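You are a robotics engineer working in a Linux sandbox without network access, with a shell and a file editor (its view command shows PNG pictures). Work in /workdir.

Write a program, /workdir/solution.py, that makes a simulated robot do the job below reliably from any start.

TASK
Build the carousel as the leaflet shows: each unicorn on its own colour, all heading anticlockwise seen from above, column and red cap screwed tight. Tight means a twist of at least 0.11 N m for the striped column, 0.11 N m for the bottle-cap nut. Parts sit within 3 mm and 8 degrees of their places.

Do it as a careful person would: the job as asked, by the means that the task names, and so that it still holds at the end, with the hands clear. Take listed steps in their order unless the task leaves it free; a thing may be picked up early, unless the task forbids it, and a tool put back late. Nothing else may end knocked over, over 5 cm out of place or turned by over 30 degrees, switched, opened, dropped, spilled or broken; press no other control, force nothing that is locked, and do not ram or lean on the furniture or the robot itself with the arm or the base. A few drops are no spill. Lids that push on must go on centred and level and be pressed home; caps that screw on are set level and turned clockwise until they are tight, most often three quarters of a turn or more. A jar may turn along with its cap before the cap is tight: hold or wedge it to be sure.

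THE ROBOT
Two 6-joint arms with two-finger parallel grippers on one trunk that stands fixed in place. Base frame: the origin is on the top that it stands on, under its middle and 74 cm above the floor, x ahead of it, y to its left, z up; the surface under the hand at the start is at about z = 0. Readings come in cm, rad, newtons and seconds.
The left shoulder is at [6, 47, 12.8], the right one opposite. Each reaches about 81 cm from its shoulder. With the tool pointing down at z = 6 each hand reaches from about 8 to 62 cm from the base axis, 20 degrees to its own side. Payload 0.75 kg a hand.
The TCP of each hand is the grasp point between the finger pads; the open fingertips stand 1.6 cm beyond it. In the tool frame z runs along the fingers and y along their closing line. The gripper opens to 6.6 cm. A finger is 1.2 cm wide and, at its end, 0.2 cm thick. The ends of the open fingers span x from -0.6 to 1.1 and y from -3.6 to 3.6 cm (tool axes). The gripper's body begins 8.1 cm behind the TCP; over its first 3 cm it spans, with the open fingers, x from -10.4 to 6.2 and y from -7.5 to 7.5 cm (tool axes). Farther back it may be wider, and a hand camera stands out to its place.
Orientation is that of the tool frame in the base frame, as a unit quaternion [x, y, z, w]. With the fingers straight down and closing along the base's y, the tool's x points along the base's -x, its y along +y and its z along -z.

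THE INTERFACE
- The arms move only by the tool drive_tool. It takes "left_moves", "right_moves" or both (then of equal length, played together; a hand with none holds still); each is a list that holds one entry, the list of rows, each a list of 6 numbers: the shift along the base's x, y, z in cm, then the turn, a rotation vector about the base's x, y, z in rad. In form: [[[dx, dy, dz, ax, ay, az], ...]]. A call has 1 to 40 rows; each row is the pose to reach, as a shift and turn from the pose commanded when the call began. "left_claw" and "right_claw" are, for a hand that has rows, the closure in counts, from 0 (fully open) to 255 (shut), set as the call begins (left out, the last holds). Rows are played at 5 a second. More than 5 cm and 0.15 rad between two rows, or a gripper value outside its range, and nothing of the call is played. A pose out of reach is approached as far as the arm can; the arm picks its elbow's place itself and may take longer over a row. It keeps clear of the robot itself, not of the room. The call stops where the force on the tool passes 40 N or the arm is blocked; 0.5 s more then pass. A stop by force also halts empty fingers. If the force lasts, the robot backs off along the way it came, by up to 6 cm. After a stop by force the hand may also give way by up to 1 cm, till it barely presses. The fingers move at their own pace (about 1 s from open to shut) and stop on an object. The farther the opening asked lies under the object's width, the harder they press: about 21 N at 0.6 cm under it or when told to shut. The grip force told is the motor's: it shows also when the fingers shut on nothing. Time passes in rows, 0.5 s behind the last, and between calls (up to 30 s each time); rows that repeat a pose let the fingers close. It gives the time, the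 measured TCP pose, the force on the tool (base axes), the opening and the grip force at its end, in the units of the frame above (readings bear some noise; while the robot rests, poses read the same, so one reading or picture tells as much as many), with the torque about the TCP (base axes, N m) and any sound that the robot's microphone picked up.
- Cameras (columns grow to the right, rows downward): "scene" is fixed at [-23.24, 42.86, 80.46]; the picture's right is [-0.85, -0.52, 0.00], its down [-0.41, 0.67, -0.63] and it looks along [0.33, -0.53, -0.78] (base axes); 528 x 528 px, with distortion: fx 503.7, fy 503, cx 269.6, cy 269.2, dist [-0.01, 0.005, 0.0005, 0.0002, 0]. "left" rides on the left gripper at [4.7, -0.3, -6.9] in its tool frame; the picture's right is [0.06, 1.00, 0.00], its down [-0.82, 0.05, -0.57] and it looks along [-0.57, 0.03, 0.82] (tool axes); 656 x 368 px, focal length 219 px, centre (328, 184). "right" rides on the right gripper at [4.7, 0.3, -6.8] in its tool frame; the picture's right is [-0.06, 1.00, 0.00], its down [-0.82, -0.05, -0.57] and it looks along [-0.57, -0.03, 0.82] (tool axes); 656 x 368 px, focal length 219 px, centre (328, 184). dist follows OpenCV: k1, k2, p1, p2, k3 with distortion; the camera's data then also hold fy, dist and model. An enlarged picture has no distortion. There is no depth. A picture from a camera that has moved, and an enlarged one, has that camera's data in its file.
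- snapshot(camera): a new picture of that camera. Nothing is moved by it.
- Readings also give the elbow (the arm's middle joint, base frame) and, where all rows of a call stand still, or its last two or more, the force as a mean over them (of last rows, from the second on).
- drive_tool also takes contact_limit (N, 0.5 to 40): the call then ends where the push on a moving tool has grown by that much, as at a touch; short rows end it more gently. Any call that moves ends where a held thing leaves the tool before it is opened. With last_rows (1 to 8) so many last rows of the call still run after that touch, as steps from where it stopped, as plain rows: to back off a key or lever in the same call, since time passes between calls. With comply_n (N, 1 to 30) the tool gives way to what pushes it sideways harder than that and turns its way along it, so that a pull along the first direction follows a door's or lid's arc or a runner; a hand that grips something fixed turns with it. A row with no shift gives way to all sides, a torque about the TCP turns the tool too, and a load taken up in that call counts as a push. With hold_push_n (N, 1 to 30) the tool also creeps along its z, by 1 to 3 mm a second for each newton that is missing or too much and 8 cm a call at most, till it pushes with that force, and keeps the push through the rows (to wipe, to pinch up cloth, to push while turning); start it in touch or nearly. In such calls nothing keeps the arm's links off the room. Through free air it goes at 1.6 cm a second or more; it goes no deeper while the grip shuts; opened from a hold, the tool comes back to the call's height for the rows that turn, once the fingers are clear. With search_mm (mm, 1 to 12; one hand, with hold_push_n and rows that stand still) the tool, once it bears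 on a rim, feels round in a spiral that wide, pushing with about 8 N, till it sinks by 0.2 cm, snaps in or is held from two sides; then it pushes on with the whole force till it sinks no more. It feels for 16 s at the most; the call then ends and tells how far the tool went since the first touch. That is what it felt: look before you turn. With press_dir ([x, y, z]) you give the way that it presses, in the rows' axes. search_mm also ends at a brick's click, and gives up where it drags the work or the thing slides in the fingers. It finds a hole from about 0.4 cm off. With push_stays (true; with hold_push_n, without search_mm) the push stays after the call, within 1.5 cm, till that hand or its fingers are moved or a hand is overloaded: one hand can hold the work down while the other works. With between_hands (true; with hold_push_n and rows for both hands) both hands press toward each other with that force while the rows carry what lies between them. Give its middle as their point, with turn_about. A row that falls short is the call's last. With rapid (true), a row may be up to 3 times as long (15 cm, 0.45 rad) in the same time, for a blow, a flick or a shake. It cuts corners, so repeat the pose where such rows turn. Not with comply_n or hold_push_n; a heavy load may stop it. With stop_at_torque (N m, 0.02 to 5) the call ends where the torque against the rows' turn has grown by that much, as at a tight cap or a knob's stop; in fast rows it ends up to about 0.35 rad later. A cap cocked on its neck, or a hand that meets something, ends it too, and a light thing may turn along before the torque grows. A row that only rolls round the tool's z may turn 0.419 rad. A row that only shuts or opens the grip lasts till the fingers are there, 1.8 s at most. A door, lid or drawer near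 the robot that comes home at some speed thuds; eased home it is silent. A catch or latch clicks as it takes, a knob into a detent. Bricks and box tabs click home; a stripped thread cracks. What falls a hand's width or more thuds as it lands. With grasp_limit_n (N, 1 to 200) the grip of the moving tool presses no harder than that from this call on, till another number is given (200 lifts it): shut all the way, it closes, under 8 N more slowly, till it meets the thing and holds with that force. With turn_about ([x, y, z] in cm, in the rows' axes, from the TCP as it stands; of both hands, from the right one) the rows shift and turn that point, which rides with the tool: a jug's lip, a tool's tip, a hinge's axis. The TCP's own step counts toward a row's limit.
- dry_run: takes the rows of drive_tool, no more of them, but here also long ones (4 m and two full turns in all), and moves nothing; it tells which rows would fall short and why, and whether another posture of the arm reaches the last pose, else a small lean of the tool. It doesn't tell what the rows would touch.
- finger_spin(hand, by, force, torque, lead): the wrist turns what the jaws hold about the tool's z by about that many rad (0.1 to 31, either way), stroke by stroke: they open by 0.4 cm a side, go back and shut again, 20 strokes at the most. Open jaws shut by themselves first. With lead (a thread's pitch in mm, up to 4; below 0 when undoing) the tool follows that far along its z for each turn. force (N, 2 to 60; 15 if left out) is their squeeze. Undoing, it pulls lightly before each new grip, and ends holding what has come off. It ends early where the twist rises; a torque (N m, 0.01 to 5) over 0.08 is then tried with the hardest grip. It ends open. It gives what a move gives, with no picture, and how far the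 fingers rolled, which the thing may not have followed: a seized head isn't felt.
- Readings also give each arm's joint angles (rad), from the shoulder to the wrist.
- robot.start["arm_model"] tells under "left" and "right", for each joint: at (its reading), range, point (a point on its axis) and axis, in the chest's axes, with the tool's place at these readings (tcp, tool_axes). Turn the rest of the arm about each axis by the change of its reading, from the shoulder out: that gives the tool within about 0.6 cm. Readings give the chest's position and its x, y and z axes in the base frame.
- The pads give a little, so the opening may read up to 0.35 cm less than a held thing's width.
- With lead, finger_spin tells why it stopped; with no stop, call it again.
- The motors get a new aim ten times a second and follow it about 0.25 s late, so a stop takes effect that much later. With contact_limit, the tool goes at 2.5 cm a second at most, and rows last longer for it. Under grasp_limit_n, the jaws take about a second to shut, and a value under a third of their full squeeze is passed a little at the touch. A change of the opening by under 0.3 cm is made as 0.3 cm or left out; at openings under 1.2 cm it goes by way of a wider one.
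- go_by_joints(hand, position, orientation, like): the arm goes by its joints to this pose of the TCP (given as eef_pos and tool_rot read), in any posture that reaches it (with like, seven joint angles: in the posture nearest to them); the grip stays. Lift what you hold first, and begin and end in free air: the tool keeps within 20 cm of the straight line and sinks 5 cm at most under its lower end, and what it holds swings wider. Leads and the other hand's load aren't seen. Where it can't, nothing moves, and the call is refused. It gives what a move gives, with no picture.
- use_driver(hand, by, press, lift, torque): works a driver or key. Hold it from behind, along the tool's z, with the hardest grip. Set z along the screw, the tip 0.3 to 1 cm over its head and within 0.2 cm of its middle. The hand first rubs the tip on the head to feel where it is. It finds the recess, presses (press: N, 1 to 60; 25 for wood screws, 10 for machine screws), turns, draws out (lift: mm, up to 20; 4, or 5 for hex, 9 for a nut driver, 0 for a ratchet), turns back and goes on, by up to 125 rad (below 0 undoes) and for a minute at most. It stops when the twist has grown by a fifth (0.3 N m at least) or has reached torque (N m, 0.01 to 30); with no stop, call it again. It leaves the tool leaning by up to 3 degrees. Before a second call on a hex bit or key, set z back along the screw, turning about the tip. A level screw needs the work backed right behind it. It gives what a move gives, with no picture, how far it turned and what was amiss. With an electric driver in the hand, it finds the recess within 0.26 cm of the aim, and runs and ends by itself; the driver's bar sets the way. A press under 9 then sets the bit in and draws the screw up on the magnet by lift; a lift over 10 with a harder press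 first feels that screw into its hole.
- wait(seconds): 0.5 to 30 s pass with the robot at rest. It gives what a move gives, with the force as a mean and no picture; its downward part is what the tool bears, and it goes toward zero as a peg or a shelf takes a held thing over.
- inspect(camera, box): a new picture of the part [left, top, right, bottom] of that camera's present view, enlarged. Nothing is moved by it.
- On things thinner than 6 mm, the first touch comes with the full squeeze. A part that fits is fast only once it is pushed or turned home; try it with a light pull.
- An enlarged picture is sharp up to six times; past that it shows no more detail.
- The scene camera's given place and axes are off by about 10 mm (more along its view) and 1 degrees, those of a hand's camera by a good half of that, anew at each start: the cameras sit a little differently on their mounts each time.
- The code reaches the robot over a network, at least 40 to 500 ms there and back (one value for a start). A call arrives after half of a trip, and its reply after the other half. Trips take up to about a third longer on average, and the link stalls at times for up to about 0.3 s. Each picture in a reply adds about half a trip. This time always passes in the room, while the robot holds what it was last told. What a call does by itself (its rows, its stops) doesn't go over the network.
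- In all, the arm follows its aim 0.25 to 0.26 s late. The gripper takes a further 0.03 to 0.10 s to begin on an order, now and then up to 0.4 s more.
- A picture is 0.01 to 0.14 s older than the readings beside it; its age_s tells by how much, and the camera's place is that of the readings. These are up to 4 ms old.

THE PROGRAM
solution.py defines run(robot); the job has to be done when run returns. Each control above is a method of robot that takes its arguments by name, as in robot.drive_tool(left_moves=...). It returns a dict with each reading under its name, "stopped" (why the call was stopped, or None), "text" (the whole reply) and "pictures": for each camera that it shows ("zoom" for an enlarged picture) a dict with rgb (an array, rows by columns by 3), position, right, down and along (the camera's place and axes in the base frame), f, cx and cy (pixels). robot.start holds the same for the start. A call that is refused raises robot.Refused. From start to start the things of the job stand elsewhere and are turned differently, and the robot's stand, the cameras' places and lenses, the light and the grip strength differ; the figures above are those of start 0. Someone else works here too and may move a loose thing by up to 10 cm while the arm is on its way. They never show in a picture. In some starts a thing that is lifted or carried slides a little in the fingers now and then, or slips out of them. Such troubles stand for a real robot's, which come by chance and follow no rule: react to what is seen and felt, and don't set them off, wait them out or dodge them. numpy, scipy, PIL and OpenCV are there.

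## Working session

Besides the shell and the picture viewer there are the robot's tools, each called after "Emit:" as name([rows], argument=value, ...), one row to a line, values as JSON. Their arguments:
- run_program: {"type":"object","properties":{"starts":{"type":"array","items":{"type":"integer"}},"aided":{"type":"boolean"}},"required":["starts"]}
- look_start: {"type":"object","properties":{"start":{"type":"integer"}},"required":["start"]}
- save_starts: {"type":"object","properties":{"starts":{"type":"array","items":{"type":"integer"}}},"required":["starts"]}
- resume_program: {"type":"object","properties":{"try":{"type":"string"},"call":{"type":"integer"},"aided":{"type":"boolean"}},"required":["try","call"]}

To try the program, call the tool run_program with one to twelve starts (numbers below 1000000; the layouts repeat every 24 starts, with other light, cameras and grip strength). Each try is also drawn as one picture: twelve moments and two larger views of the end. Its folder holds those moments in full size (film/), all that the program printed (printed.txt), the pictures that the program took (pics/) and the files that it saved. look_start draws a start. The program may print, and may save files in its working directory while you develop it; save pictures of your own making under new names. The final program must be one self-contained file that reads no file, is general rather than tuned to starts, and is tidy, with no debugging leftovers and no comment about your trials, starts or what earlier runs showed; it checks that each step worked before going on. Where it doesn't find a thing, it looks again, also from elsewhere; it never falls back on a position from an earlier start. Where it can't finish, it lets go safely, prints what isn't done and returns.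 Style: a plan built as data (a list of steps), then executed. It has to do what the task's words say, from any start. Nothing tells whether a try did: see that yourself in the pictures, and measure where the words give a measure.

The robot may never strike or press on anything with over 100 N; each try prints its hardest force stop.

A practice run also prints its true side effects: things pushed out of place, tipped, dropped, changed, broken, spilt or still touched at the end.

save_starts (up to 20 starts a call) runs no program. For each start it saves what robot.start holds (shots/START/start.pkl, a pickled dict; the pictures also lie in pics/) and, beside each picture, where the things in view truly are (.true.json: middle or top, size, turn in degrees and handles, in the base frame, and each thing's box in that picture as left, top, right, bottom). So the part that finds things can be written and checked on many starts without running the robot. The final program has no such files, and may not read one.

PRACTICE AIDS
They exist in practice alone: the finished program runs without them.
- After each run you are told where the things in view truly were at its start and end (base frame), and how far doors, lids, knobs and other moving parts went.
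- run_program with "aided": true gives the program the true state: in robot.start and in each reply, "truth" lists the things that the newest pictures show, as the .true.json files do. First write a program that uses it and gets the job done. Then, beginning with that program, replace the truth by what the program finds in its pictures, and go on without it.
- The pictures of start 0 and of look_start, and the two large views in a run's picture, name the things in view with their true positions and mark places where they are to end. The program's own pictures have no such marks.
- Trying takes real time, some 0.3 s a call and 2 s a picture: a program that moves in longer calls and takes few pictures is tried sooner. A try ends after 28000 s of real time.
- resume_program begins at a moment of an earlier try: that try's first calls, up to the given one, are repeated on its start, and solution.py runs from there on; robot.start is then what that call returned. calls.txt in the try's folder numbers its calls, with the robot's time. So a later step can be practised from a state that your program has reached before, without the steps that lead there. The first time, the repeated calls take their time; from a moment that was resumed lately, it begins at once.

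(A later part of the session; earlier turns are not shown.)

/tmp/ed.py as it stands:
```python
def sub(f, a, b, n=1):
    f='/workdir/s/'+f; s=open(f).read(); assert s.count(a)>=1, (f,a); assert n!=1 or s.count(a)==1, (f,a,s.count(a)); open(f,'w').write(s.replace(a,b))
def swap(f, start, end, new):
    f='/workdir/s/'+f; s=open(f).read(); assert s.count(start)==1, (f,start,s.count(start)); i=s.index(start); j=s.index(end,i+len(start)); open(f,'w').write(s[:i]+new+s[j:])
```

```bash
cd /workdir/s; wc -l *.py; cat f_job.py
```

```text
    96 a_geo.py
   248 b_vis.py
   334 c_parts.py
   371 d_arm.py
   195 dev.py
   262 e_cell.py
   480 f_job.py
    44 g_plan.py
     1 res.py
  2031 total


# ---------------------------------------------------------------- taking and placing

TIGHT = .11  # N m
PUSH = 15  # N; the hand leans down while it screws, so that the base does not turn along


class Job(Cell):
    """The moves that build the carousel."""

    def __init__(self, robot):
        super().__init__(robot)
        self.part, self.origin = None, None  # the part at hand, and where it was taken from
        self.watcher = None  # the arm that watches it
        self.misses = []  # tool poses at which taking a part has just failed

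    def seat(self, part):
        """Where the part belongs."""
        if part in self.unicorns:
            return self.deck.T @ self.deck.slot(part.colour)
        return self.base.T @ pose(part.level * UP)

    def entry(self, part):
        """How far above its seat the part begins to engage."""
        if part in self.unicorns:
            return SLOT_TOP - .4
        return (7.6 if part.level < 7.6 else self.column.level + 12.4) - part.level

    def height(self, part):
        """How far the part is above its seat."""
        return part.place[2] - self.seat(part)[2, 3]

    def marks(self, part):
        """The parts of the carousel by which the seat of this one is found."""
        if part in self.unicorns:
            return [self.deck]
        return {self.column: [self.base, self.deck], self.canopy: [self.deck, self.column],
                self.cap: [self.canopy, self.column]}.get(part, [self.base])

    # ------------------------------------------------------------ choosing

    def settings(self, arm, part, grip):
        """The part's poses at its seat that the hand can serve with this grip, best first, each after its mark."""
        room, seat, choices = self.gauge(arm, part.width + 1.2, [part], False), self.seat(part), []
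        for T in [seat] if part.flat else [seat @ yawed(yaw) for yaw in range(0, 360, 15)]:
            tool = T @ inv(grip)
            q = arm.solve(raised(tool, self.entry(part) + 1.5))
            if q is not None and arm.solve(tool, q) is not None and room(tool) > .2:
                choices.append((arm.ease(q) + min(room(tool), 2), T))
        return sorted(choices, key=lambda choice: -choice[0])

    def choose_grasp(self, arm, part):
        """The best tool pose for taking the part, in the part's frame, after a mark for how good it is."""
        room, choices, setting = self.gauge(arm, part.width + 1.6, [part], False), [], {}
        for grasp in part.grasps():
            T = part.T @ grasp
            gap = min(room(T), room(raised(T, 3)))
            q = arm.solve(T) if gap > .15 else None
            if q is not None and arm.solve(raised(T, 7), q) is not None:
                kind = tuple(np.round((grasp[:3, :3] if part.flat else grasp[2, :3]).ravel(), 2))
                if kind not in setting:
                    setting[kind] = max([mark for mark, _ in self.settings(arm, part, inv(grasp))], default=-20)
                missed = sum(norm(gap_to(T, miss) / np.repeat([3, .4], 3)) < 1 for miss in self.misses)
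                mark = 2 * min(gap, 1.5) + arm.ease(q) + setting[kind] - (180 - tilt_of(T)) / 60 - missed
                choices.append((mark, grasp))
        return next(((mark, grasp) for mark, grasp in sorted(choices, key=lambda choice: -choice[0])
                     if mark > -9 and arm.clears_itself(part.T @ grasp)), (-9, None))

    def choose(self, parts):
        """The mark, hand, part and grasp with which one of these parts is best brought to its seat."""
        choices = [(mark - 3 * ramp(norm(part.place - arm.shoulder), 35, 65), arm, part, grasp)
                   for arm in self.arms for part in parts if norm(part.place - arm.shoulder) < 70
                   for mark, grasp in [self.choose_grasp(arm, part)] if mark > -9]
        return max(choices, key=lambda choice: choice[0], default=(-9, None, None, None))

    # ------------------------------------------------------------ seeing closely

    def refit(self, arm, part, reach=.7):
        """Looks at a part that should be near where it is believed to be."""
        view = self.look(arm, part.frame(reach + .5))
        starts = [shifted(part.T, reach * way) for way in (0 * UP, .6 * UP, -.6 * UP, *ring(4) * .8)]
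        slack = .8 * reach, part.slack * ([.01, .01, 1] if part.thread and part in self.built else 1)
        fit = best_fit([view], self.outline([part], part.T), starts, slack, reach, .7)
        if fit.share < .4 or fit.support < 12:
            raise Trouble(f'the {part.name} is not where it was')
        part.T = fit.T

    def fit_load(self, arm, views):
        """Finds the load's pose in views that are given in the tool frame. It may have slipped between the pads."""
        part, pad = arm.load, pose((.35, 0, 1))
        part.T, grip = arm.tool @ arm.grip, part.squared(arm.grip) if part.flat else arm.grip
        starts = [pad @ pose(turn=(0, tip, 0)) @ inv(pad) @ grip for tip in np.radians([0, -8, 8, -18, 18, -30, 30])]
        starts += [shifted(grip, way) for way in ((-.7, 0, 0), (.7, 0, 0), (0, 0, .7), (0, 0, -.7), (0, 0, 1.4))]
        starts[1:1] = [grip @ yawed(turn) for turn in (-7, 7, -15, 15, -25, 25) if part is self.deck]
        fit = best_fit(views, self.outline([part], part.T), starts, part.play, .6, .6)
        if fit.share < .35:
            raise Trouble(f'the {part.name} is not in the hand as it should be')
        arm.grip = fit.T
        part.T = arm.tool @ arm.grip

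    def check_load(self, arm):
        """Sees with the hand's own camera how a round load sits in the fingers."""
        if not arm.load.flat:
            self.fit_load(arm, [self.look(arm, arm.load.frame(1)).moved(inv(arm.tool))])

    def watch(self, arm, points, mark, across, elevations):
        """Puts a hand where its camera sees these points and the mark, if it can along the line across."""
        middle, choices, scene = points.mean(0), [], moved(mark.T, mark.skin)
        for yaw in arm.heading(middle) + np.arange(-105, 106, 15):
            for elevation in elevations:
                for distance in (19, 23, 27):
                    poses = [arm.aimed(middle, yaw, elevation, distance, off) for off in (15, 30, 42)]
                    eye = moved(poses[0], arm.lens.T[:3, 3])
                    hidden = np.any([part.hides(moved(inv(part.T), points), moved(inv(part.T), eye), .12)
                                     for part in self.known()], axis=0).mean()
                    merit = (min(abs(bearing(yaw) @ across), .9) - 3 * hidden - distance / 50
                             - abs(elevation - elevations[0]) / 100)
                    choices += [(merit - k / 20 + arm.lens.sees(arm.lens.project(moved(inv(T), scene))).mean(), T)
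                                for k, T in enumerate(poses)]
        for T in self.free(arm, (T for _, T in sorted(choices, key=lambda choice: -choice[0])), 3):
            return self.travel(arm, T, opening=OPEN)
        raise Trouble(f'the {arm.side} hand finds no place to watch from')

    def watch_load(self, arm, across):
        """Puts the other hand where it sees the place at which the load goes on."""
        part = arm.load
        below = np.outer([-5.5, -5] if part.broad else [-1.6, -1, -.5, 0], UP)
        self.watch(self.other(arm), moved(raised(self.seat(part), self.entry(part) + 1.5), below), self.marks(part)[0],
                   across, (22, 14, 30))

    def register(self, view, parts, at):
        """The move that takes these parts of the carousel to where the view shows them, or None."""
        slack = (.5, (.012, .012, .03 if self.deck in parts else .001))
        starts = [shifted(at, view.T[:3, :3] @ way) for way in (0 * UP, *ring(4) * .7)]
        starts += [self.deck.T @ yawed(turn) @ inv(self.deck.T) @ at for turn in (-7, 7, -14, 14) if self.deck in parts]
        fit = best_fit([view], self.outline(parts, at), starts, slack, .7, .66)
        return fit.T @ inv(at) if fit.share > .5 and fit.support > 20 else None

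    def measure(self, arm):
        """Sees from two sides how the held part stands to its seat. A broad one blocks its own hand's view."""
        part, marks, watcher, views = arm.load, self.marks(arm.load), self.other(arm), []
        for n, seer in enumerate((watcher if part.broad else arm, watcher)):
            if n and part.broad:
                self.watch_load(arm, unit(np.cross(UP, part.place - moved(watcher.tool, watcher.lens.T[:3, 3]))))
            view = self.look(seer, np.r_[marks[0].frame(.3), part.frame(.5)])
            move = self.register(view, marks, raised(self.seat(part), self.entry(part)))
            if move is None and seer is watcher:
                raise Trouble('the carousel is not where it was')
            if move is not None and seer is arm:
                self.put(self.base, move @ self.base.T)
                move = pose()
            if move is not None:
                views.append(view.moved(inv(move @ arm.tool)))
        self.fit_load(arm, views)

    def fit_seated(self, watcher, part, height):
        """Looks at a part that should sit that much above its seat. Gives the fit, and how far off that place it is."""
        marks = self.marks(part)
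        points = [moved(each.T, each.skin[::len(each.skin) // 12]) for each in [part] + marks[:part is self.canopy]]
        self.watch(watcher, np.concatenate(points), marks[0], part.T[:3, 1], (25, 35, 15))
        view = self.look(watcher, np.r_[marks[0].frame(.5), part.frame(.5)])
        move = self.register(view, marks, part.T)
        if move is None:
            raise Trouble('the carousel is not where it was')
        self.put(self.base, move @ self.base.T)
        seat = part.T = raised(self.seat(part), height) @ yawed(0 if part.flat else yaw_of(inv(self.base.T) @ part.T))
        slack = (.07, .07, .5), (.05, .05, part.slack[2] / 5)
        fit = best_fit([view], self.outline([part], seat), [raised(seat, z) for z in (0, .4, .9, 1.5)], slack, .4, .65)
        return fit, gap_to(seat, fit.T)

    def check_seat(self, watcher, part, height=0.):
        """Sees that a part that was let go sits at its seat, or that much above it. In doubt both hands have a look."""
        fits = []
        for arm in (watcher, self.other(watcher)):
            self.rest(self.other(arm))
            fit, miss = self.fit_seated(arm, part, height)
            if fit.share > .4 and abs(miss[2]) < .22 and norm(miss[3:5]) < .12:
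                return
            fits.append(fit)
        fit = max(fits, key=lambda fit: fit.share)
        if fit.share > .4:
            part.T = fit.T
        if fit.share <= .4 or not part.thread:
            self.built.remove(part)
        raise Trouble(f'the {part.name} does not sit in its place')

    # ------------------------------------------------------------ moves

    def close(self, arm, part):
        """Shuts the fingers on the part."""
        arm.set_opening(0)
        if not arm.holds(part):
            raise Trouble(f'the fingers missed the {part.name}')
        arm.load, arm.grip, part.held = part, part.squared(inv(arm.tool) @ part.T), True
        part.T = arm.tool @ arm.grip

    def take(self, arm, part, grasp):
        """Brings the fingers round the part, looking at it on the way, and shuts them."""
        self.rest(self.other(arm))
        self.misses.append(part.T @ grasp)
        top = part.clearance(grasp)
        lookouts = [raised(part.T @ grasp @ pose((0, y, 0)), top + more) for more in (2, 5, .5) for y in part.asides]
        self.travel(arm, next(self.free(arm, lookouts, 1), lookouts[-1]), opening=OPEN)
        self.refit(arm, part)
        arm.slide(raised(part.T @ grasp, top + .5), 1.5, opening=part.width + 1.6)
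        arm.settle(raised(part.T @ grasp, 2), .25)
        self.refit(arm, part, .4)
        arm.settle(part.T @ grasp, .15)
        self.close(arm, part)
        self.misses.clear()

    def pick(self, arm, part, grasp):
        """Takes the part and draws it straight up out of whatever it stands in."""
        self.take(arm, part, grasp)
        self.origin = part.T
        arm.play(arm.way_to(raised(arm.tool, 2), pace=.5) + arm.way_to(raised(arm.tool, 5), pace=1.2)[2:])
        self.check_load(arm)

    def let_go(self, arm):
        part, arm.load = arm.load, None
        part.held = False
        arm.set_opening(part.width + 1.6)

    def release(self, arm):
        """Lets go and draws the fingers clear of the part."""
        above = moved(arm.load.T, arm.load.skin)[:, 2].max() - arm.tool[2, 3] + TIP
        self.let_go(arm)
        self.rise(arm, np.clip(above, 2.5, 3.5))

    def rise(self, arm, height):
        """Goes straight up, as far as the arm reaches."""
        paths = (arm.straight(arm.q, raised(arm.tool, share * height), 1.2) for share in (1, .6, .3))
        arm.play(next(filter(None, paths), [arm.q]))

    def bring(self, arm):
        """Carries the load over its seat, and the other hand to where it can watch. Gives the load's turn there."""
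        part, watcher = arm.load, self.other(arm)
        self.rest(watcher)
        settings = self.settings(arm, part, arm.grip)
        if not settings:
            raise Trouble(f'the {arm.side} hand cannot bring the {part.name} to its place')
        turn, hover = inv(self.seat(part)) @ settings[0][1], raised(settings[0][1], self.entry(part) + 1.5)
        self.travel(arm, hover @ inv(arm.grip))
        self.check_load(arm)
        arm.settle(raised(hover, -.5) @ inv(arm.grip), .4)
        self.watch_load(arm, bearing(watcher.heading(part.place) + 45) if part.broad else arm.tool[:3, 1])
        return turn

    def line_up(self, arm, turn):
        """Brings the load close and straight above its seat."""
        part = arm.load
        for _ in range(5):
            self.measure(arm)
            goal = raised(self.seat(part) @ turn, self.entry(part) + .6)
            miss = gap_to(part.T, goal)
            arm.settle(goal @ inv(arm.grip), .13)
            if norm(miss[:2]) < .3 and norm(miss[3:5]) < .035 and abs(miss[2]) < .6:
                return
        raise Trouble(f'the {part.name} cannot be lined up')

    def press_to(self, arm, seat, height, enough):
        """Tells whether the load has got down far enough, after a push to that height if it had not."""
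        if self.height(arm.load) > enough - .15:
            arm.slide(raised(seat, height) @ inv(arm.grip), .4)
        return self.height(arm.load) < enough

    def gets_home(self, arm, seat):
        """Whether the load, once it has engaged, gets as far as it goes without being screwed."""
        part = arm.load
        if part.flat:
            self.measure(arm)
            return norm(gap_to(self.seat(part), part.T)[:2]) < .45 and self.height(part) < .8
        return part.thread > 0 or self.press_to(arm, seat, -.1, .3) or self.press_to(arm, seat, -.4, .6)

    def insert(self, arm, turn):
        """Lowers the load onto its stud or into its slot. If it lands on the rim, it is lifted and lined up anew."""
        part = arm.load
        entry = self.entry(part)
        for _ in range(5):
            self.line_up(arm, turn)
            seat = self.seat(part) @ turn
            arm.play(arm.way_to(*(seat @ pose((0, y, entry + z)) @ inv(arm.grip) for y, z in part.feel), pace=.24))
            if self.press_to(arm, seat, entry + part.feel[-1][1] - .4, entry - part.bite) and self.gets_home(arm, seat):
                return
            arm.slide(raised(seat, entry + 1) @ inv(arm.grip), .5)
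        raise Trouble(f'the {part.name} does not go on')

    def deck_marks(self, waiting):
        """How well one of the waiting unicorns could be served, for each turn of the deck."""
        deck, marks = self.deck.T, {}
        for angle in range(-90, 91, 15):
            self.put(self.deck, deck @ yawed(angle))
            marks[angle] = self.choose(waiting)[0] - abs(angle) / 150
        self.put(self.deck, deck)
        return marks

    def best_turn(self, arm, hold, marks):
        """The best turn that a hand holding a unicorn at this tool pose can give the deck: mark, angle and path."""
        room, deck, best = self.gauge(arm, 2, self.built + self.unicorns, False), self.deck.T, (-99, 0, [])
        for way in (-1, 1):
            q, path = None, []
            for angle in way * np.arange(0, 95, 5):
                T = deck @ yawed(angle) @ inv(deck) @ hold
                q = arm.solve(T, q)
                if q is None or room(T) < .4 or arm.solve(raised(T, 4), q) is None:
                    break
                path.append(q)
                if angle in marks:
                    best = max(best, (marks[angle] + arm.ease(q) / 3, angle, list(path)), key=lambda choice: choice[0])
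        return best

    def turn_deck(self, arm, marks):
        """Turns the deck by the unicorn in the hand, so that the slot of one that is waiting gets easy to serve."""
        self.rest(self.other(arm))
        _, angle, path = self.best_turn(arm, raised(arm.tool, -.3 - self.height(arm.load)), marks)
        if angle:
            arm.play(path)
            self.put(self.deck, self.deck.T @ yawed(angle))

    def set_aside(self, waiting, least):
        """Sets a part aside, if that gets the mark for serving one of these above the least. Tells whether it did."""
        for other in self.known(*self.built, *self.unicorns, *self.fixtures, *waiting):
            was, other.T = other.T, None
            (mark, _, freed, _), other.T = self.choose(waiting), was
            _, arm, _, grasp = self.choose([other]) if mark > least else (0, None, None, None)
            if arm is not None:
                spots = [T @ yawed(yaw) for T in self.bare_spot(arm, other, freed) for yaw in range(0, 360, 45)]
                room = self.gauge(arm, other.width + 1.6, [other], False)
                for T in spots:
                    if room(T @ grasp) > 1.5 and arm.solve(T @ grasp) is not None:
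                        self.pick(arm, other, grasp)
                        self.origin = raised(T, -.1)
                        self.set_down(arm)
                        return True
        return False

    def bring_slot_round(self, waiting, least):
        """Turns the deck by a unicorn on it, if that gets the mark for serving a waiting one above the least."""
        marks = self.deck_marks(waiting)
        choices = [(self.best_turn(arm, part.T @ grasp, marks)[0], arm, part, grasp)
                   for part in self.built if part.flat for arm in self.arms for grasp in part.grasps()
                   if self.gauge(arm, 2, [part], False)(part.T @ grasp) > .4]
        mark, arm, part, grasp = max(choices, key=lambda choice: choice[0], default=(-9, None, None, None))
        if mark > least:
            self.take(arm, part, grasp)
            self.turn_deck(arm, marks)
            self.release(arm)
            part.T = self.seat(part)
            self.rest(arm)
            self.locate(arm)

    def regrip(self, arm, part):
        """Takes a part that sits on its thread anew, with the wrist turned back."""
        self.let_go(arm)
        arm.wind_back()
        part.T = pose(moved(part.T, part.hold[2] * UP) - part.hold[2] * UP)
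        self.refit(arm, part, .8)
        arm.settle(part.T @ part.grasp(yaw_of(arm.tool @ hand_pose((0, 0, 0), 0))), .17)
        self.close(arm, part)
        T = part.T
        self.put(self.base, yawed(yaw_of(self.base.T), part.place * [1, 1, 0]))
        part.T = T

    def take_to_screw(self, part):
        """Takes a part that sits on its thread from straight above, with the hand that reaches best."""
        choices = [(arm.ease(q * [1, 1, 1, 1, 1, 0]) - arm.clockwise * q[5] / 10, arm, grasp) for arm in self.arms
                   for grasp in map(part.grasp, range(0, 360, 10))
                   for q in [arm.solve(raised(part.T @ grasp, part.clearance(grasp) + .5))]
                   if q is not None and abs(q[5]) < ROLL]
        if not choices:
            raise Trouble(f'no hand can turn the {part.name}')
        _, arm, grasp = max(choices, key=lambda choice: choice[0])
        self.take(arm, part, grasp)
        return arm

    def set_down(self, arm):
        """Puts the load back where it was taken from."""
        part = arm.load
        self.travel(arm, raised(self.origin, 3) @ inv(arm.grip))
        arm.settle(raised(self.origin, 2) @ inv(arm.grip))
        arm.slide(self.origin @ inv(arm.grip), .3)
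        self.release(arm)
        part.T = self.origin

    # ------------------------------------------------------------ steps

    def holder(self):
        return next((arm for arm in self.arms if arm.load), None)

    def put_on(self, parts):
        """Takes the best placed of these parts to its seat, or goes on with that."""
        if self.part not in self.built:
            waiting, arm = [part for part in parts if part not in self.built], self.holder()
            if arm is None:
                choice = self.choose(waiting)
                if choice[0] < 0:
                    if not self.set_aside(waiting, choice[0] + 1.5) and waiting[0].flat:
                        self.bring_slot_round(waiting, choice[0] + 1.5)
                    choice = self.choose(waiting)
                _, arm, self.part, grasp = choice
                if arm is None:
                    self.part = waiting[0]
                    raise Trouble(f'no hand can get at the {self.part.name}')
                self.pick(arm, self.part, grasp)
            turn = self.bring(arm)
            self.insert(arm, turn)
            self.built.append(self.part)
            if len(waiting) > 1:
                self.turn_deck(arm, self.deck_marks([part for part in waiting if part is not self.part]))
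                if self.height(self.part) > .9:
                    self.built.pop()
                    raise Trouble(f'the {self.part.name} came out of its slot')
            if self.part is not self.column:
                self.release(arm)
                self.part.T = raised(self.seat(self.part) @ turn, self.part.thread)
                self.rest(arm)
            self.watcher = self.other(arm)
        if not self.holder():
            self.check_seat(self.watcher, self.part, self.part.thread)

    def screw(self, parts):
        """Screws a part down, stroke by stroke, and tightens it."""
        part = self.part = parts[0]
        if part not in self.built:
            self.put_on(parts)
        arm = self.holder() or self.take_to_screw(part)
        self.rest(self.other(arm))
        for stroke in range(16):
            push = PUSH + np.clip(2 * (stroke - 5), 0, 7)
            seated = arm.spin(part.place * [1, 1, 0], push)
            self.regrip(arm, part)
            if seated and arm.wring(part.place * [1, 1, 0], push, TIGHT + .09) > TIGHT + .07:
                self.release(arm)
                self.rest(arm)
                part.T = self.seat(part)
                self.locate(self.other(arm))
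                return self.check_seat(self.other(arm), part)
        raise Trouble(f'the {part.name} does not get tight')

    def clear_up(self, _):
        for arm in self.arms:
            self.rest(arm)

    def get_clear(self):
        """Frees both hands and takes them to rest. A part that is carried stays in the hand."""
        for arm in self.arms:
            arm.anchor()
            if arm.load and (arm.load in self.built or not arm.holds(arm.load)):
                self.let_go(arm)
            elif not arm.load and arm.opening < 3.2:
                arm.set_opening(arm.opening + 1.6)
            if self.gauge(arm, arm.opening)(arm.tool) < 2.5:
                self.rise(arm, 6)
        for arm in sorted(self.arms, key=lambda arm: -arm.tool[2, 3] if not arm.load else 0):
            self.rest(arm)

    def recover(self):
        """After a mishap: gets clear, and looks where the carousel and the part at hand are now."""
        self.get_clear()
        if self.holder() and self.holder().load is not self.part:
            self.set_down(self.holder())
            self.get_clear()
        if self.part is not None:
            free = [arm for arm in self.arms if not arm.load]
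            arm = min(free, key=lambda arm: norm(self.part.place - arm.shoulder))
            self.locate(arm)
            if self.part not in self.built and not self.holder():
                with suppress(Trouble):
                    self.find_again(arm, self.part)

    def give_up(self):
        """Lets go of everything without a drop."""
        try:
            self.get_clear()
            if self.holder():
                self.set_down(self.holder())
                self.get_clear()
        except Trouble as trouble:
            print(f'The hands could not be cleared: {trouble}.')
```

```bash
cd /workdir/s; cat e_cell.py g_plan.py; ls /tmp/ed.py
```

```text
# ---------------------------------------------------------------- the table and the ways about it

BOARD = .6  # the top of the boards that the parts lie on

# How the left hand looks at the base: turn from its heading, elevation and distance. The right one mirrors that.
BASE_VIEWS = [(0, 60, 28), (0, 45, 38), (50, 58, 24), (0, 82, 21), (-55, 60, 24), (-130, 88, 24), (110, 80, 26),
              (0, 55, 26)]
# How it looks over its side of the table: at x and y, toward which yaw and from which elevation.
TABLE_VIEWS = [(12, 22, -90, 68), (10, 25, -175, 60), (12, 26, 90, 75), (18, 24, -5, 60)]


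class Cell:
    """Both arms, and what is known of the parts on the table."""

    def __init__(self, robot):
        readings = dict(robot.start)
        self.arms = [Arm(robot, readings, side) for side in ('left', 'right')]
        self.base, self.deck, self.canopy, self.column = Base(), Deck(), Canopy(), Column()
        self.unicorns, self.cap, self.spacer = [Unicorn(colour) for colour in COLOURS], Cap(), Spacer()
        self.parts = [self.base, self.deck, self.canopy, self.column, *self.unicorns, self.cap, self.spacer]
        self.fixtures = [Trunk()]
        self.fixtures[0].T = pose()
        self.built = [self.base]

    def other(self, arm):
        return self.arms[arm is self.arms[0]]

    def known(self, *but):
        return [part for part in self.parts + self.fixtures if part.T is not None and part not in but]

    def gauge(self, arm, opening, skip=(), moving=True):
        """A function that tells how far the hand keeps from all else at a tool pose.

        For a hand that is moving, its load, the table and the other arm count as well."""
        load = arm.load if moving else None
        cloud = [moved(part.T, part.skin) for part in self.known(load, *skip)] + [self.other(arm).body()] * moving
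        own = hand_pieces(opening) + ([moved(arm.grip, load.skin)] if load else [])
        cloud, own = np.concatenate(cloud), np.concatenate(own)
        ground = BOARD + (12.4 if self.column.T is None else 1.5) if moving else -9

        def room(T):
            near, X = moved(inv(T), cloud[norm(cloud - moved(T, [0, 0, -7])) < 20]), moved(T, own)
            leaflet = np.maximum(30 + X[:, 2] / 3 - X[:, 0], X[:, 2] - 27.5).min()
            gaps = [4, X[:, 2].min() - ground, leaflet if leaflet > 1 else np.exp((leaflet - 1) / 6)]
            if len(near):
                gaps.append(hand_distance(near, opening).min())
                gaps += [load.distance(moved(inv(arm.grip), near)).min()] if load else []
            return min(gaps)
        return room

    def rest_pose(self, arm):
        return hand_pose((19, 28 * arm.sign, 24), -70 * arm.sign)

    def way(self, arm, goal, room):
        """Joint readings along a short way to the goal that keeps clear of everything, or None."""
        start = arm.q
        ends = [(end[:3, 3], room(end)) for end in (arm.tool_at(start), arm.tool_at(goal))]

        @cache
        def sweep(a, b):
            """The least share of the wanted gap that the hand keeps from a to b, and its path, slow where narrow."""
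            worst, path, done, rows, gap = 1, [], 0, arm.rows(a, b), room(arm.tool_at(np.array(a)))
            while done < rows and worst > .3 and norm(np.subtract(b, a)) > .01:
                done = min(done + np.clip(gap / 2.5, .35, 1), rows)
                path.append(a + np.subtract(b, a) * done / rows)
                there = arm.tool_at(path[-1])
                gap, wanted = room(there), min(2.5, *(.8 * had + .2 * norm(there[:3, 3] - end) for end, had in ends))
                worst = min(worst, (gap + .01) / (max(wanted, 0) + .01))
            return worst, path

        def around(q, *distances):
            """Postures above and beside this one, each after the cost of going there."""
            steps = [far * way for far in distances for way in (UP, *unit(ring(6) + .6 * UP))[:7 if far else 1]]
            return [(2 * norm(step) - step[2], tuple(p)) for step in steps
                    for p in [arm.solve(shifted(arm.tool_at(q), step), q)] if p is not None]

        best, way, first, last = .3, None, around(start, 0, 2, 4, 8, 13), around(goal, 0, 2, 4, 8, 13)
        vias = [(0, []), (15, [tuple(arm.solve(self.rest_pose(arm)))])]
        vias += [(cost + 8, [q]) for cost, q in around((start + goal) / 2, 10)]
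        for _, stops in sorted((a + b + c, [tuple(start), p, *via, q, tuple(goal)])
                               for a, p in first for b, q in last for c, via in vias):
            legs = list(zip(stops, stops[1:]))
            if best < 1 and all(sweep(*leg)[0] > best for leg in legs[-1:] + legs):
                best, way = min(sweep(*leg)[0] for leg in legs), [q for leg in legs for q in sweep(*leg)[1]] or [goal]
        return way

    def travel(self, arm, T, opening=None):
        """Takes the hand to T through free air."""
        goal = arm.solve(T)
        way = None if goal is None else self.way(arm, goal, self.gauge(arm, opening or arm.opening))
        if way is None:
            raise Trouble(f'there is no free way for the {arm.side} hand')
        arm.trim *= 0
        if arm.play(way, opening=opening) or norm(gap_to(arm.tool, T)[:3]) > 3.5:
            raise Trouble(f'the {arm.side} hand was held up on its way')

    def rest(self, arm):
        if norm(gap_to(arm.tool, self.rest_pose(arm))) > 3:
            self.travel(arm, self.rest_pose(arm))

    def free(self, arm, poses, gap=1.5):
        """Those of the tool poses that the hand can take."""
        room = self.gauge(arm, OPEN)
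        return (T for T in poses if room(T) > gap and arm.solve(T) is not None)

    # ------------------------------------------------------------ seeing

    def look(self, arm, at=None):
        """A view with the other hand masked as well."""
        view, other = arm.look(at), self.other(arm)
        for piece in hand_pieces(other.opening):
            view.cover(moved(other.tool, piece))
        return view

    def outline(self, parts, T):
        """The outline of these parts in the frame T, without what other parts hide, as a function of the eye."""
        bodies = [(part, inv(T) @ part.T) for part in self.known()]

        def outline(eye):
            edges = []
            for part, local in bodies:
                if part in parts:
                    own = merged([edge.moved(local) for edge in part.outline(moved(inv(local), eye))])
                    X = np.concatenate([edge.X for edge in own])
                    hidden = np.any([other.hides(moved(inv(L), X), moved(inv(L), eye), .04)
                                     for other, L in bodies if other is not part], axis=0)
                    for edge, gone in zip(own, np.split(hidden, np.cumsum([len(edge.X) for edge in own]))):
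                        edge.shown &= ~gone
                    edges += own
            return edges
        return outline

    def put(self, part, T):
        """Notes a part's new pose. What is built moves as one."""
        if part in self.built and part.T is not None:
            move = T @ inv(part.T)
            for other in self.built:
                other.T = move @ other.T
        part.T = T

    def search(self, views, part, low, high):
        """The best pose of a part between two corners of the table, and how well the views bear it out."""
        built = part in self.built
        others = [other for other in self.known(part, *self.built * built) if other.broad]
        best, was, level = (0, 0, None), part.T, part.level if built else BOARD - .1
        for score, guess in candidates(views, part, (*low, level), (*high, level), others):
            self.put(part, guess)
            outline = self.outline([part], guess)
            near = [view for view in views if view.sees(view.project(part.frame(0))).mean() > .4]
            if near and score > .5 * best[1]:
                starts = [guess @ yawed(turn) for turn in ((0, -12, 12, 180) if len(part.turns) > 1 else (0,))]
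                starts += [shifted(guess, way) for way in ring(6) * max(part.size / 16, .6)]
                T = best_fit(near, outline, starts, (.7, part.slack), .7, .6).T
                fits = [Fit([view], outline, T, (.2, .02), .3) for view in near]
                share = sum(fit.support for fit in fits) / (sum(fit.sought for fit in fits) + 10)
                best = max(best, (share, score, T), key=lambda found: found[0] ** 2 * found[1])
        self.put(part, was)
        return best

    def find_again(self, arm, part):
        """Looks for a part around where it was, from more and more sides."""
        views, middle = [], np.r_[part.place[:2], max(3, part.level * (part in self.built))]
        for turn, elevation in ((0, 62), (60, 60), (-60, 60), (180, 80)):
            views += self.views_of(arm, middle, 12 + part.size / 2, [(arm.heading(middle) + turn, elevation, 32)])
            share, _, T = self.search(views, part, middle[:2] - 12, middle[:2] + 12)
            if share > .5:
                return self.put(part, T)
        raise Trouble(f'the {part.name} is nowhere to be seen')

    def locate(self, arm):
        """Finds the carousel, which may have been pushed or turned."""
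        self.find_again(arm, [part for part in self.built if part.broad][-1])

    def find_base(self, view):
        """The fit of the base in a view whose pose may be well off, or None."""
        guesses = [T for _, T in candidates([view], self.base, (8, -16, 0), (32, 16, 0), most=2)]
        fits = [Fit([view], self.base.outline, shifted(T, way), (2, (.08, .08, .001)), 1.5)
                for T in guesses for way in (0 * UP, 1.5 * UP, -1.5 * UP)]
        return max((fit for fit in fits if fit.share > .6), key=lambda fit: fit.merit, default=None)

    def calibrate(self, _):
        """Finds the base, and each arm's flaws from how the base's look changes with the posture."""
        sightings = []
        for arm in self.arms:
            arm.anchor()
            self.rest(arm)
        for arm in self.arms:
            arm.find_mount()
            arm.set_opening(OPEN)
            for turn, elevation, distance in BASE_VIEWS:
                middle = 2 * UP + (self.base.place if sightings else [19, 0, 0])
                yaw = arm.heading(middle) + arm.sign * turn
                for T in self.free(arm, [arm.aimed(middle, yaw, elevation, distance + more) for more in (0, 4, 8)]):
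                    self.travel(arm, T)
                    view = self.look(arm, self.base.frame(3) if sightings else None)
                    arm.tint *= view.balance(middle + rings(60, (9.3, -2), (10, -2)))
                    fit = self.find_base(view)
                    if fit:
                        sightings.append((arm, view.q, inv(arm.tool_at(view.q)) @ fit.T))
                        self.adjust(sightings)
                    break
            self.rest(arm)
            if sum(seen[0] is arm for seen in sightings) < 4:
                raise Trouble(f'the {arm.side} camera does not make out the base')

    def adjust(self, sightings):
        """Sets the flaws with which all sightings show one base flat on the table. Gives how far off each one is."""
        def misses(x):
            for arm, flaws in zip(self.arms, x[:24].reshape(2, 12)):
                arm.flaws = flaws
            seen = [arm.tool_at(q) @ T for arm, q, T in sightings]
            offs = [np.r_[(T[:3, 3] - [*x[24:], 0]) / .1, T[:2, 2] / .005] for T in seen]
            return np.concatenate(offs + [x[:24] / .03])
        arm, q, T = sightings[-1]
        x = least_squares(misses, np.r_[self.arms[0].flaws, self.arms[1].flaws, moved(arm.tool_at(q), T[:3, 3])[:2]],
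                          x_scale=np.repeat([.03, 1], [24, 2]), ftol=1e-3, loss='soft_l1', f_scale=1.5).x
        self.base.T = pose([*x[24:], 0])
        return norm(misses(x)[:-24].reshape(-1, 5))

    def views_of(self, arm, middle, radius, ways):
        """Views of a level patch from these directions: yaw, elevation and distance."""
        views = []
        for yaw, elevation, distance in ways:
            poses = [arm.aimed(middle, yaw, elevation + steeper, distance + more, 20)
                     for more in (0, 4, 8) for steeper in (0, 12)]
            for T in self.free(arm, poses):
                self.travel(arm, T)
                views.append(self.look(arm, middle + ring(8) * radius))
                break
        return views

    def bare_spot(self, arm, part, avoid):
        """A pose for the part on the bare table, near where it is and far from other parts."""
        places = np.array([(x, y * arm.sign, 0) for x in range(10, 33, 2) for y in range(10, 41, 2)], float)
        radius, score = norm(part.skin[:, :2]).max(), np.zeros(len(places))
        ways = [(arm.heading(places.mean(0)) + turn, 70, 33) for turn in (0, 60)]
        for view in self.views_of(arm, (22, 25 * arm.sign, 3), 18, ways):
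            uv = view.project(places[:, None] + rings(12, (radius / 2, 0), (radius + 1.5, 0)))
            score = np.maximum(score, (view.paint('grey')[view.pixels(uv)] * view.sees(uv)).mean(1))
        gaps = np.min([other.distance(moved(inv(other.T), places + UP)) for other in self.known(part)], axis=0) - radius
        marks = np.minimum(gaps, 5) + np.minimum(norm(places - avoid.place), 14) - norm(places - part.place) / 4
        return [pose(places[k]) for k in np.argsort(-marks) if score[k] > .9 and gaps[k] > 2]

    def survey(self, parts):
        """Finds the loose parts."""
        sides = []
        for arm in self.arms:
            sides.append([view for x, y, yaw, elevation in TABLE_VIEWS
                          for view in self.views_of(arm, (x, y * arm.sign, 3), 18, [(yaw * arm.sign, elevation, 33)])])
            self.rest(arm)
        for part in parts:
            found = [(*self.search(views, part, (-8, 24 * arm.sign - 20), (40, 24 * arm.sign + 20)), arm, views)
                     for arm, views in zip(self.arms, sides)]
            share, score, part.T, arm, views = max(found, key=lambda f: f[0] ** 2 * f[1])
            if share < .4 and part.T is not None:
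                ways = [(arm.heading(part.place) + turn, 55, 24) for turn in (-70, 0, 70)]
                views += self.views_of(arm, part.place + 2.5 * UP, 8, ways)
                share, score, part.T = self.search(views, part, part.place[:2] - 10, part.place[:2] + 10)
            if share < .2:
                raise Trouble(f'the {part.name} is nowhere to be seen')


# ---------------------------------------------------------------- the plan

UNICORNS = [f'{colour} unicorn' for colour in COLOURS]
ATTEMPTS = 5

# What is to be done, the step that does it, and the parts that it is about.
PLAN = [('finding the base', Job.calibrate, []),
        ('finding the parts', Job.survey, ['deck', 'canopy', 'column', *UNICORNS, 'cap', 'spacer']),
        ('spacer on the stud', Job.put_on, ['spacer']),
        ('deck on the spacer', Job.put_on, ['deck']),
        ('column on the stud', Job.put_on, ['column']),
        ('column screwed tight', Job.screw, ['column']),
        *[(f'{nth} unicorn on its colour', Job.put_on, UNICORNS)
          for nth in ('first', 'second', 'third', 'fourth', 'fifth')],
        ('canopy on the column', Job.put_on, ['canopy']),
        ('cap on the stud', Job.put_on, ['cap']),
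        ('cap screwed tight', Job.screw, ['cap']),
        ('hands clear', Job.clear_up, [])]


def carry_out(job, step, names):
    """Does one step, again after each mishap. Tells whether it worked."""
    job.part = None
    for attempt in range(ATTEMPTS):
        try:
            if attempt:
                job.recover()
            step(job, [part for part in job.parts if part.name in names])
            return True
        except Trouble as trouble:
            print(f'Trouble: {trouble}.')
    return False


def run(robot):
    job = Job(robot)
    for n, (_, step, names) in enumerate(PLAN):
        if not carry_out(job, step, names):
            job.give_up()
            print('Not done:', '; '.join(goal for goal, _, _ in PLAN[n:]))
            return
    print('The carousel is built.')
/tmp/ed.py
```

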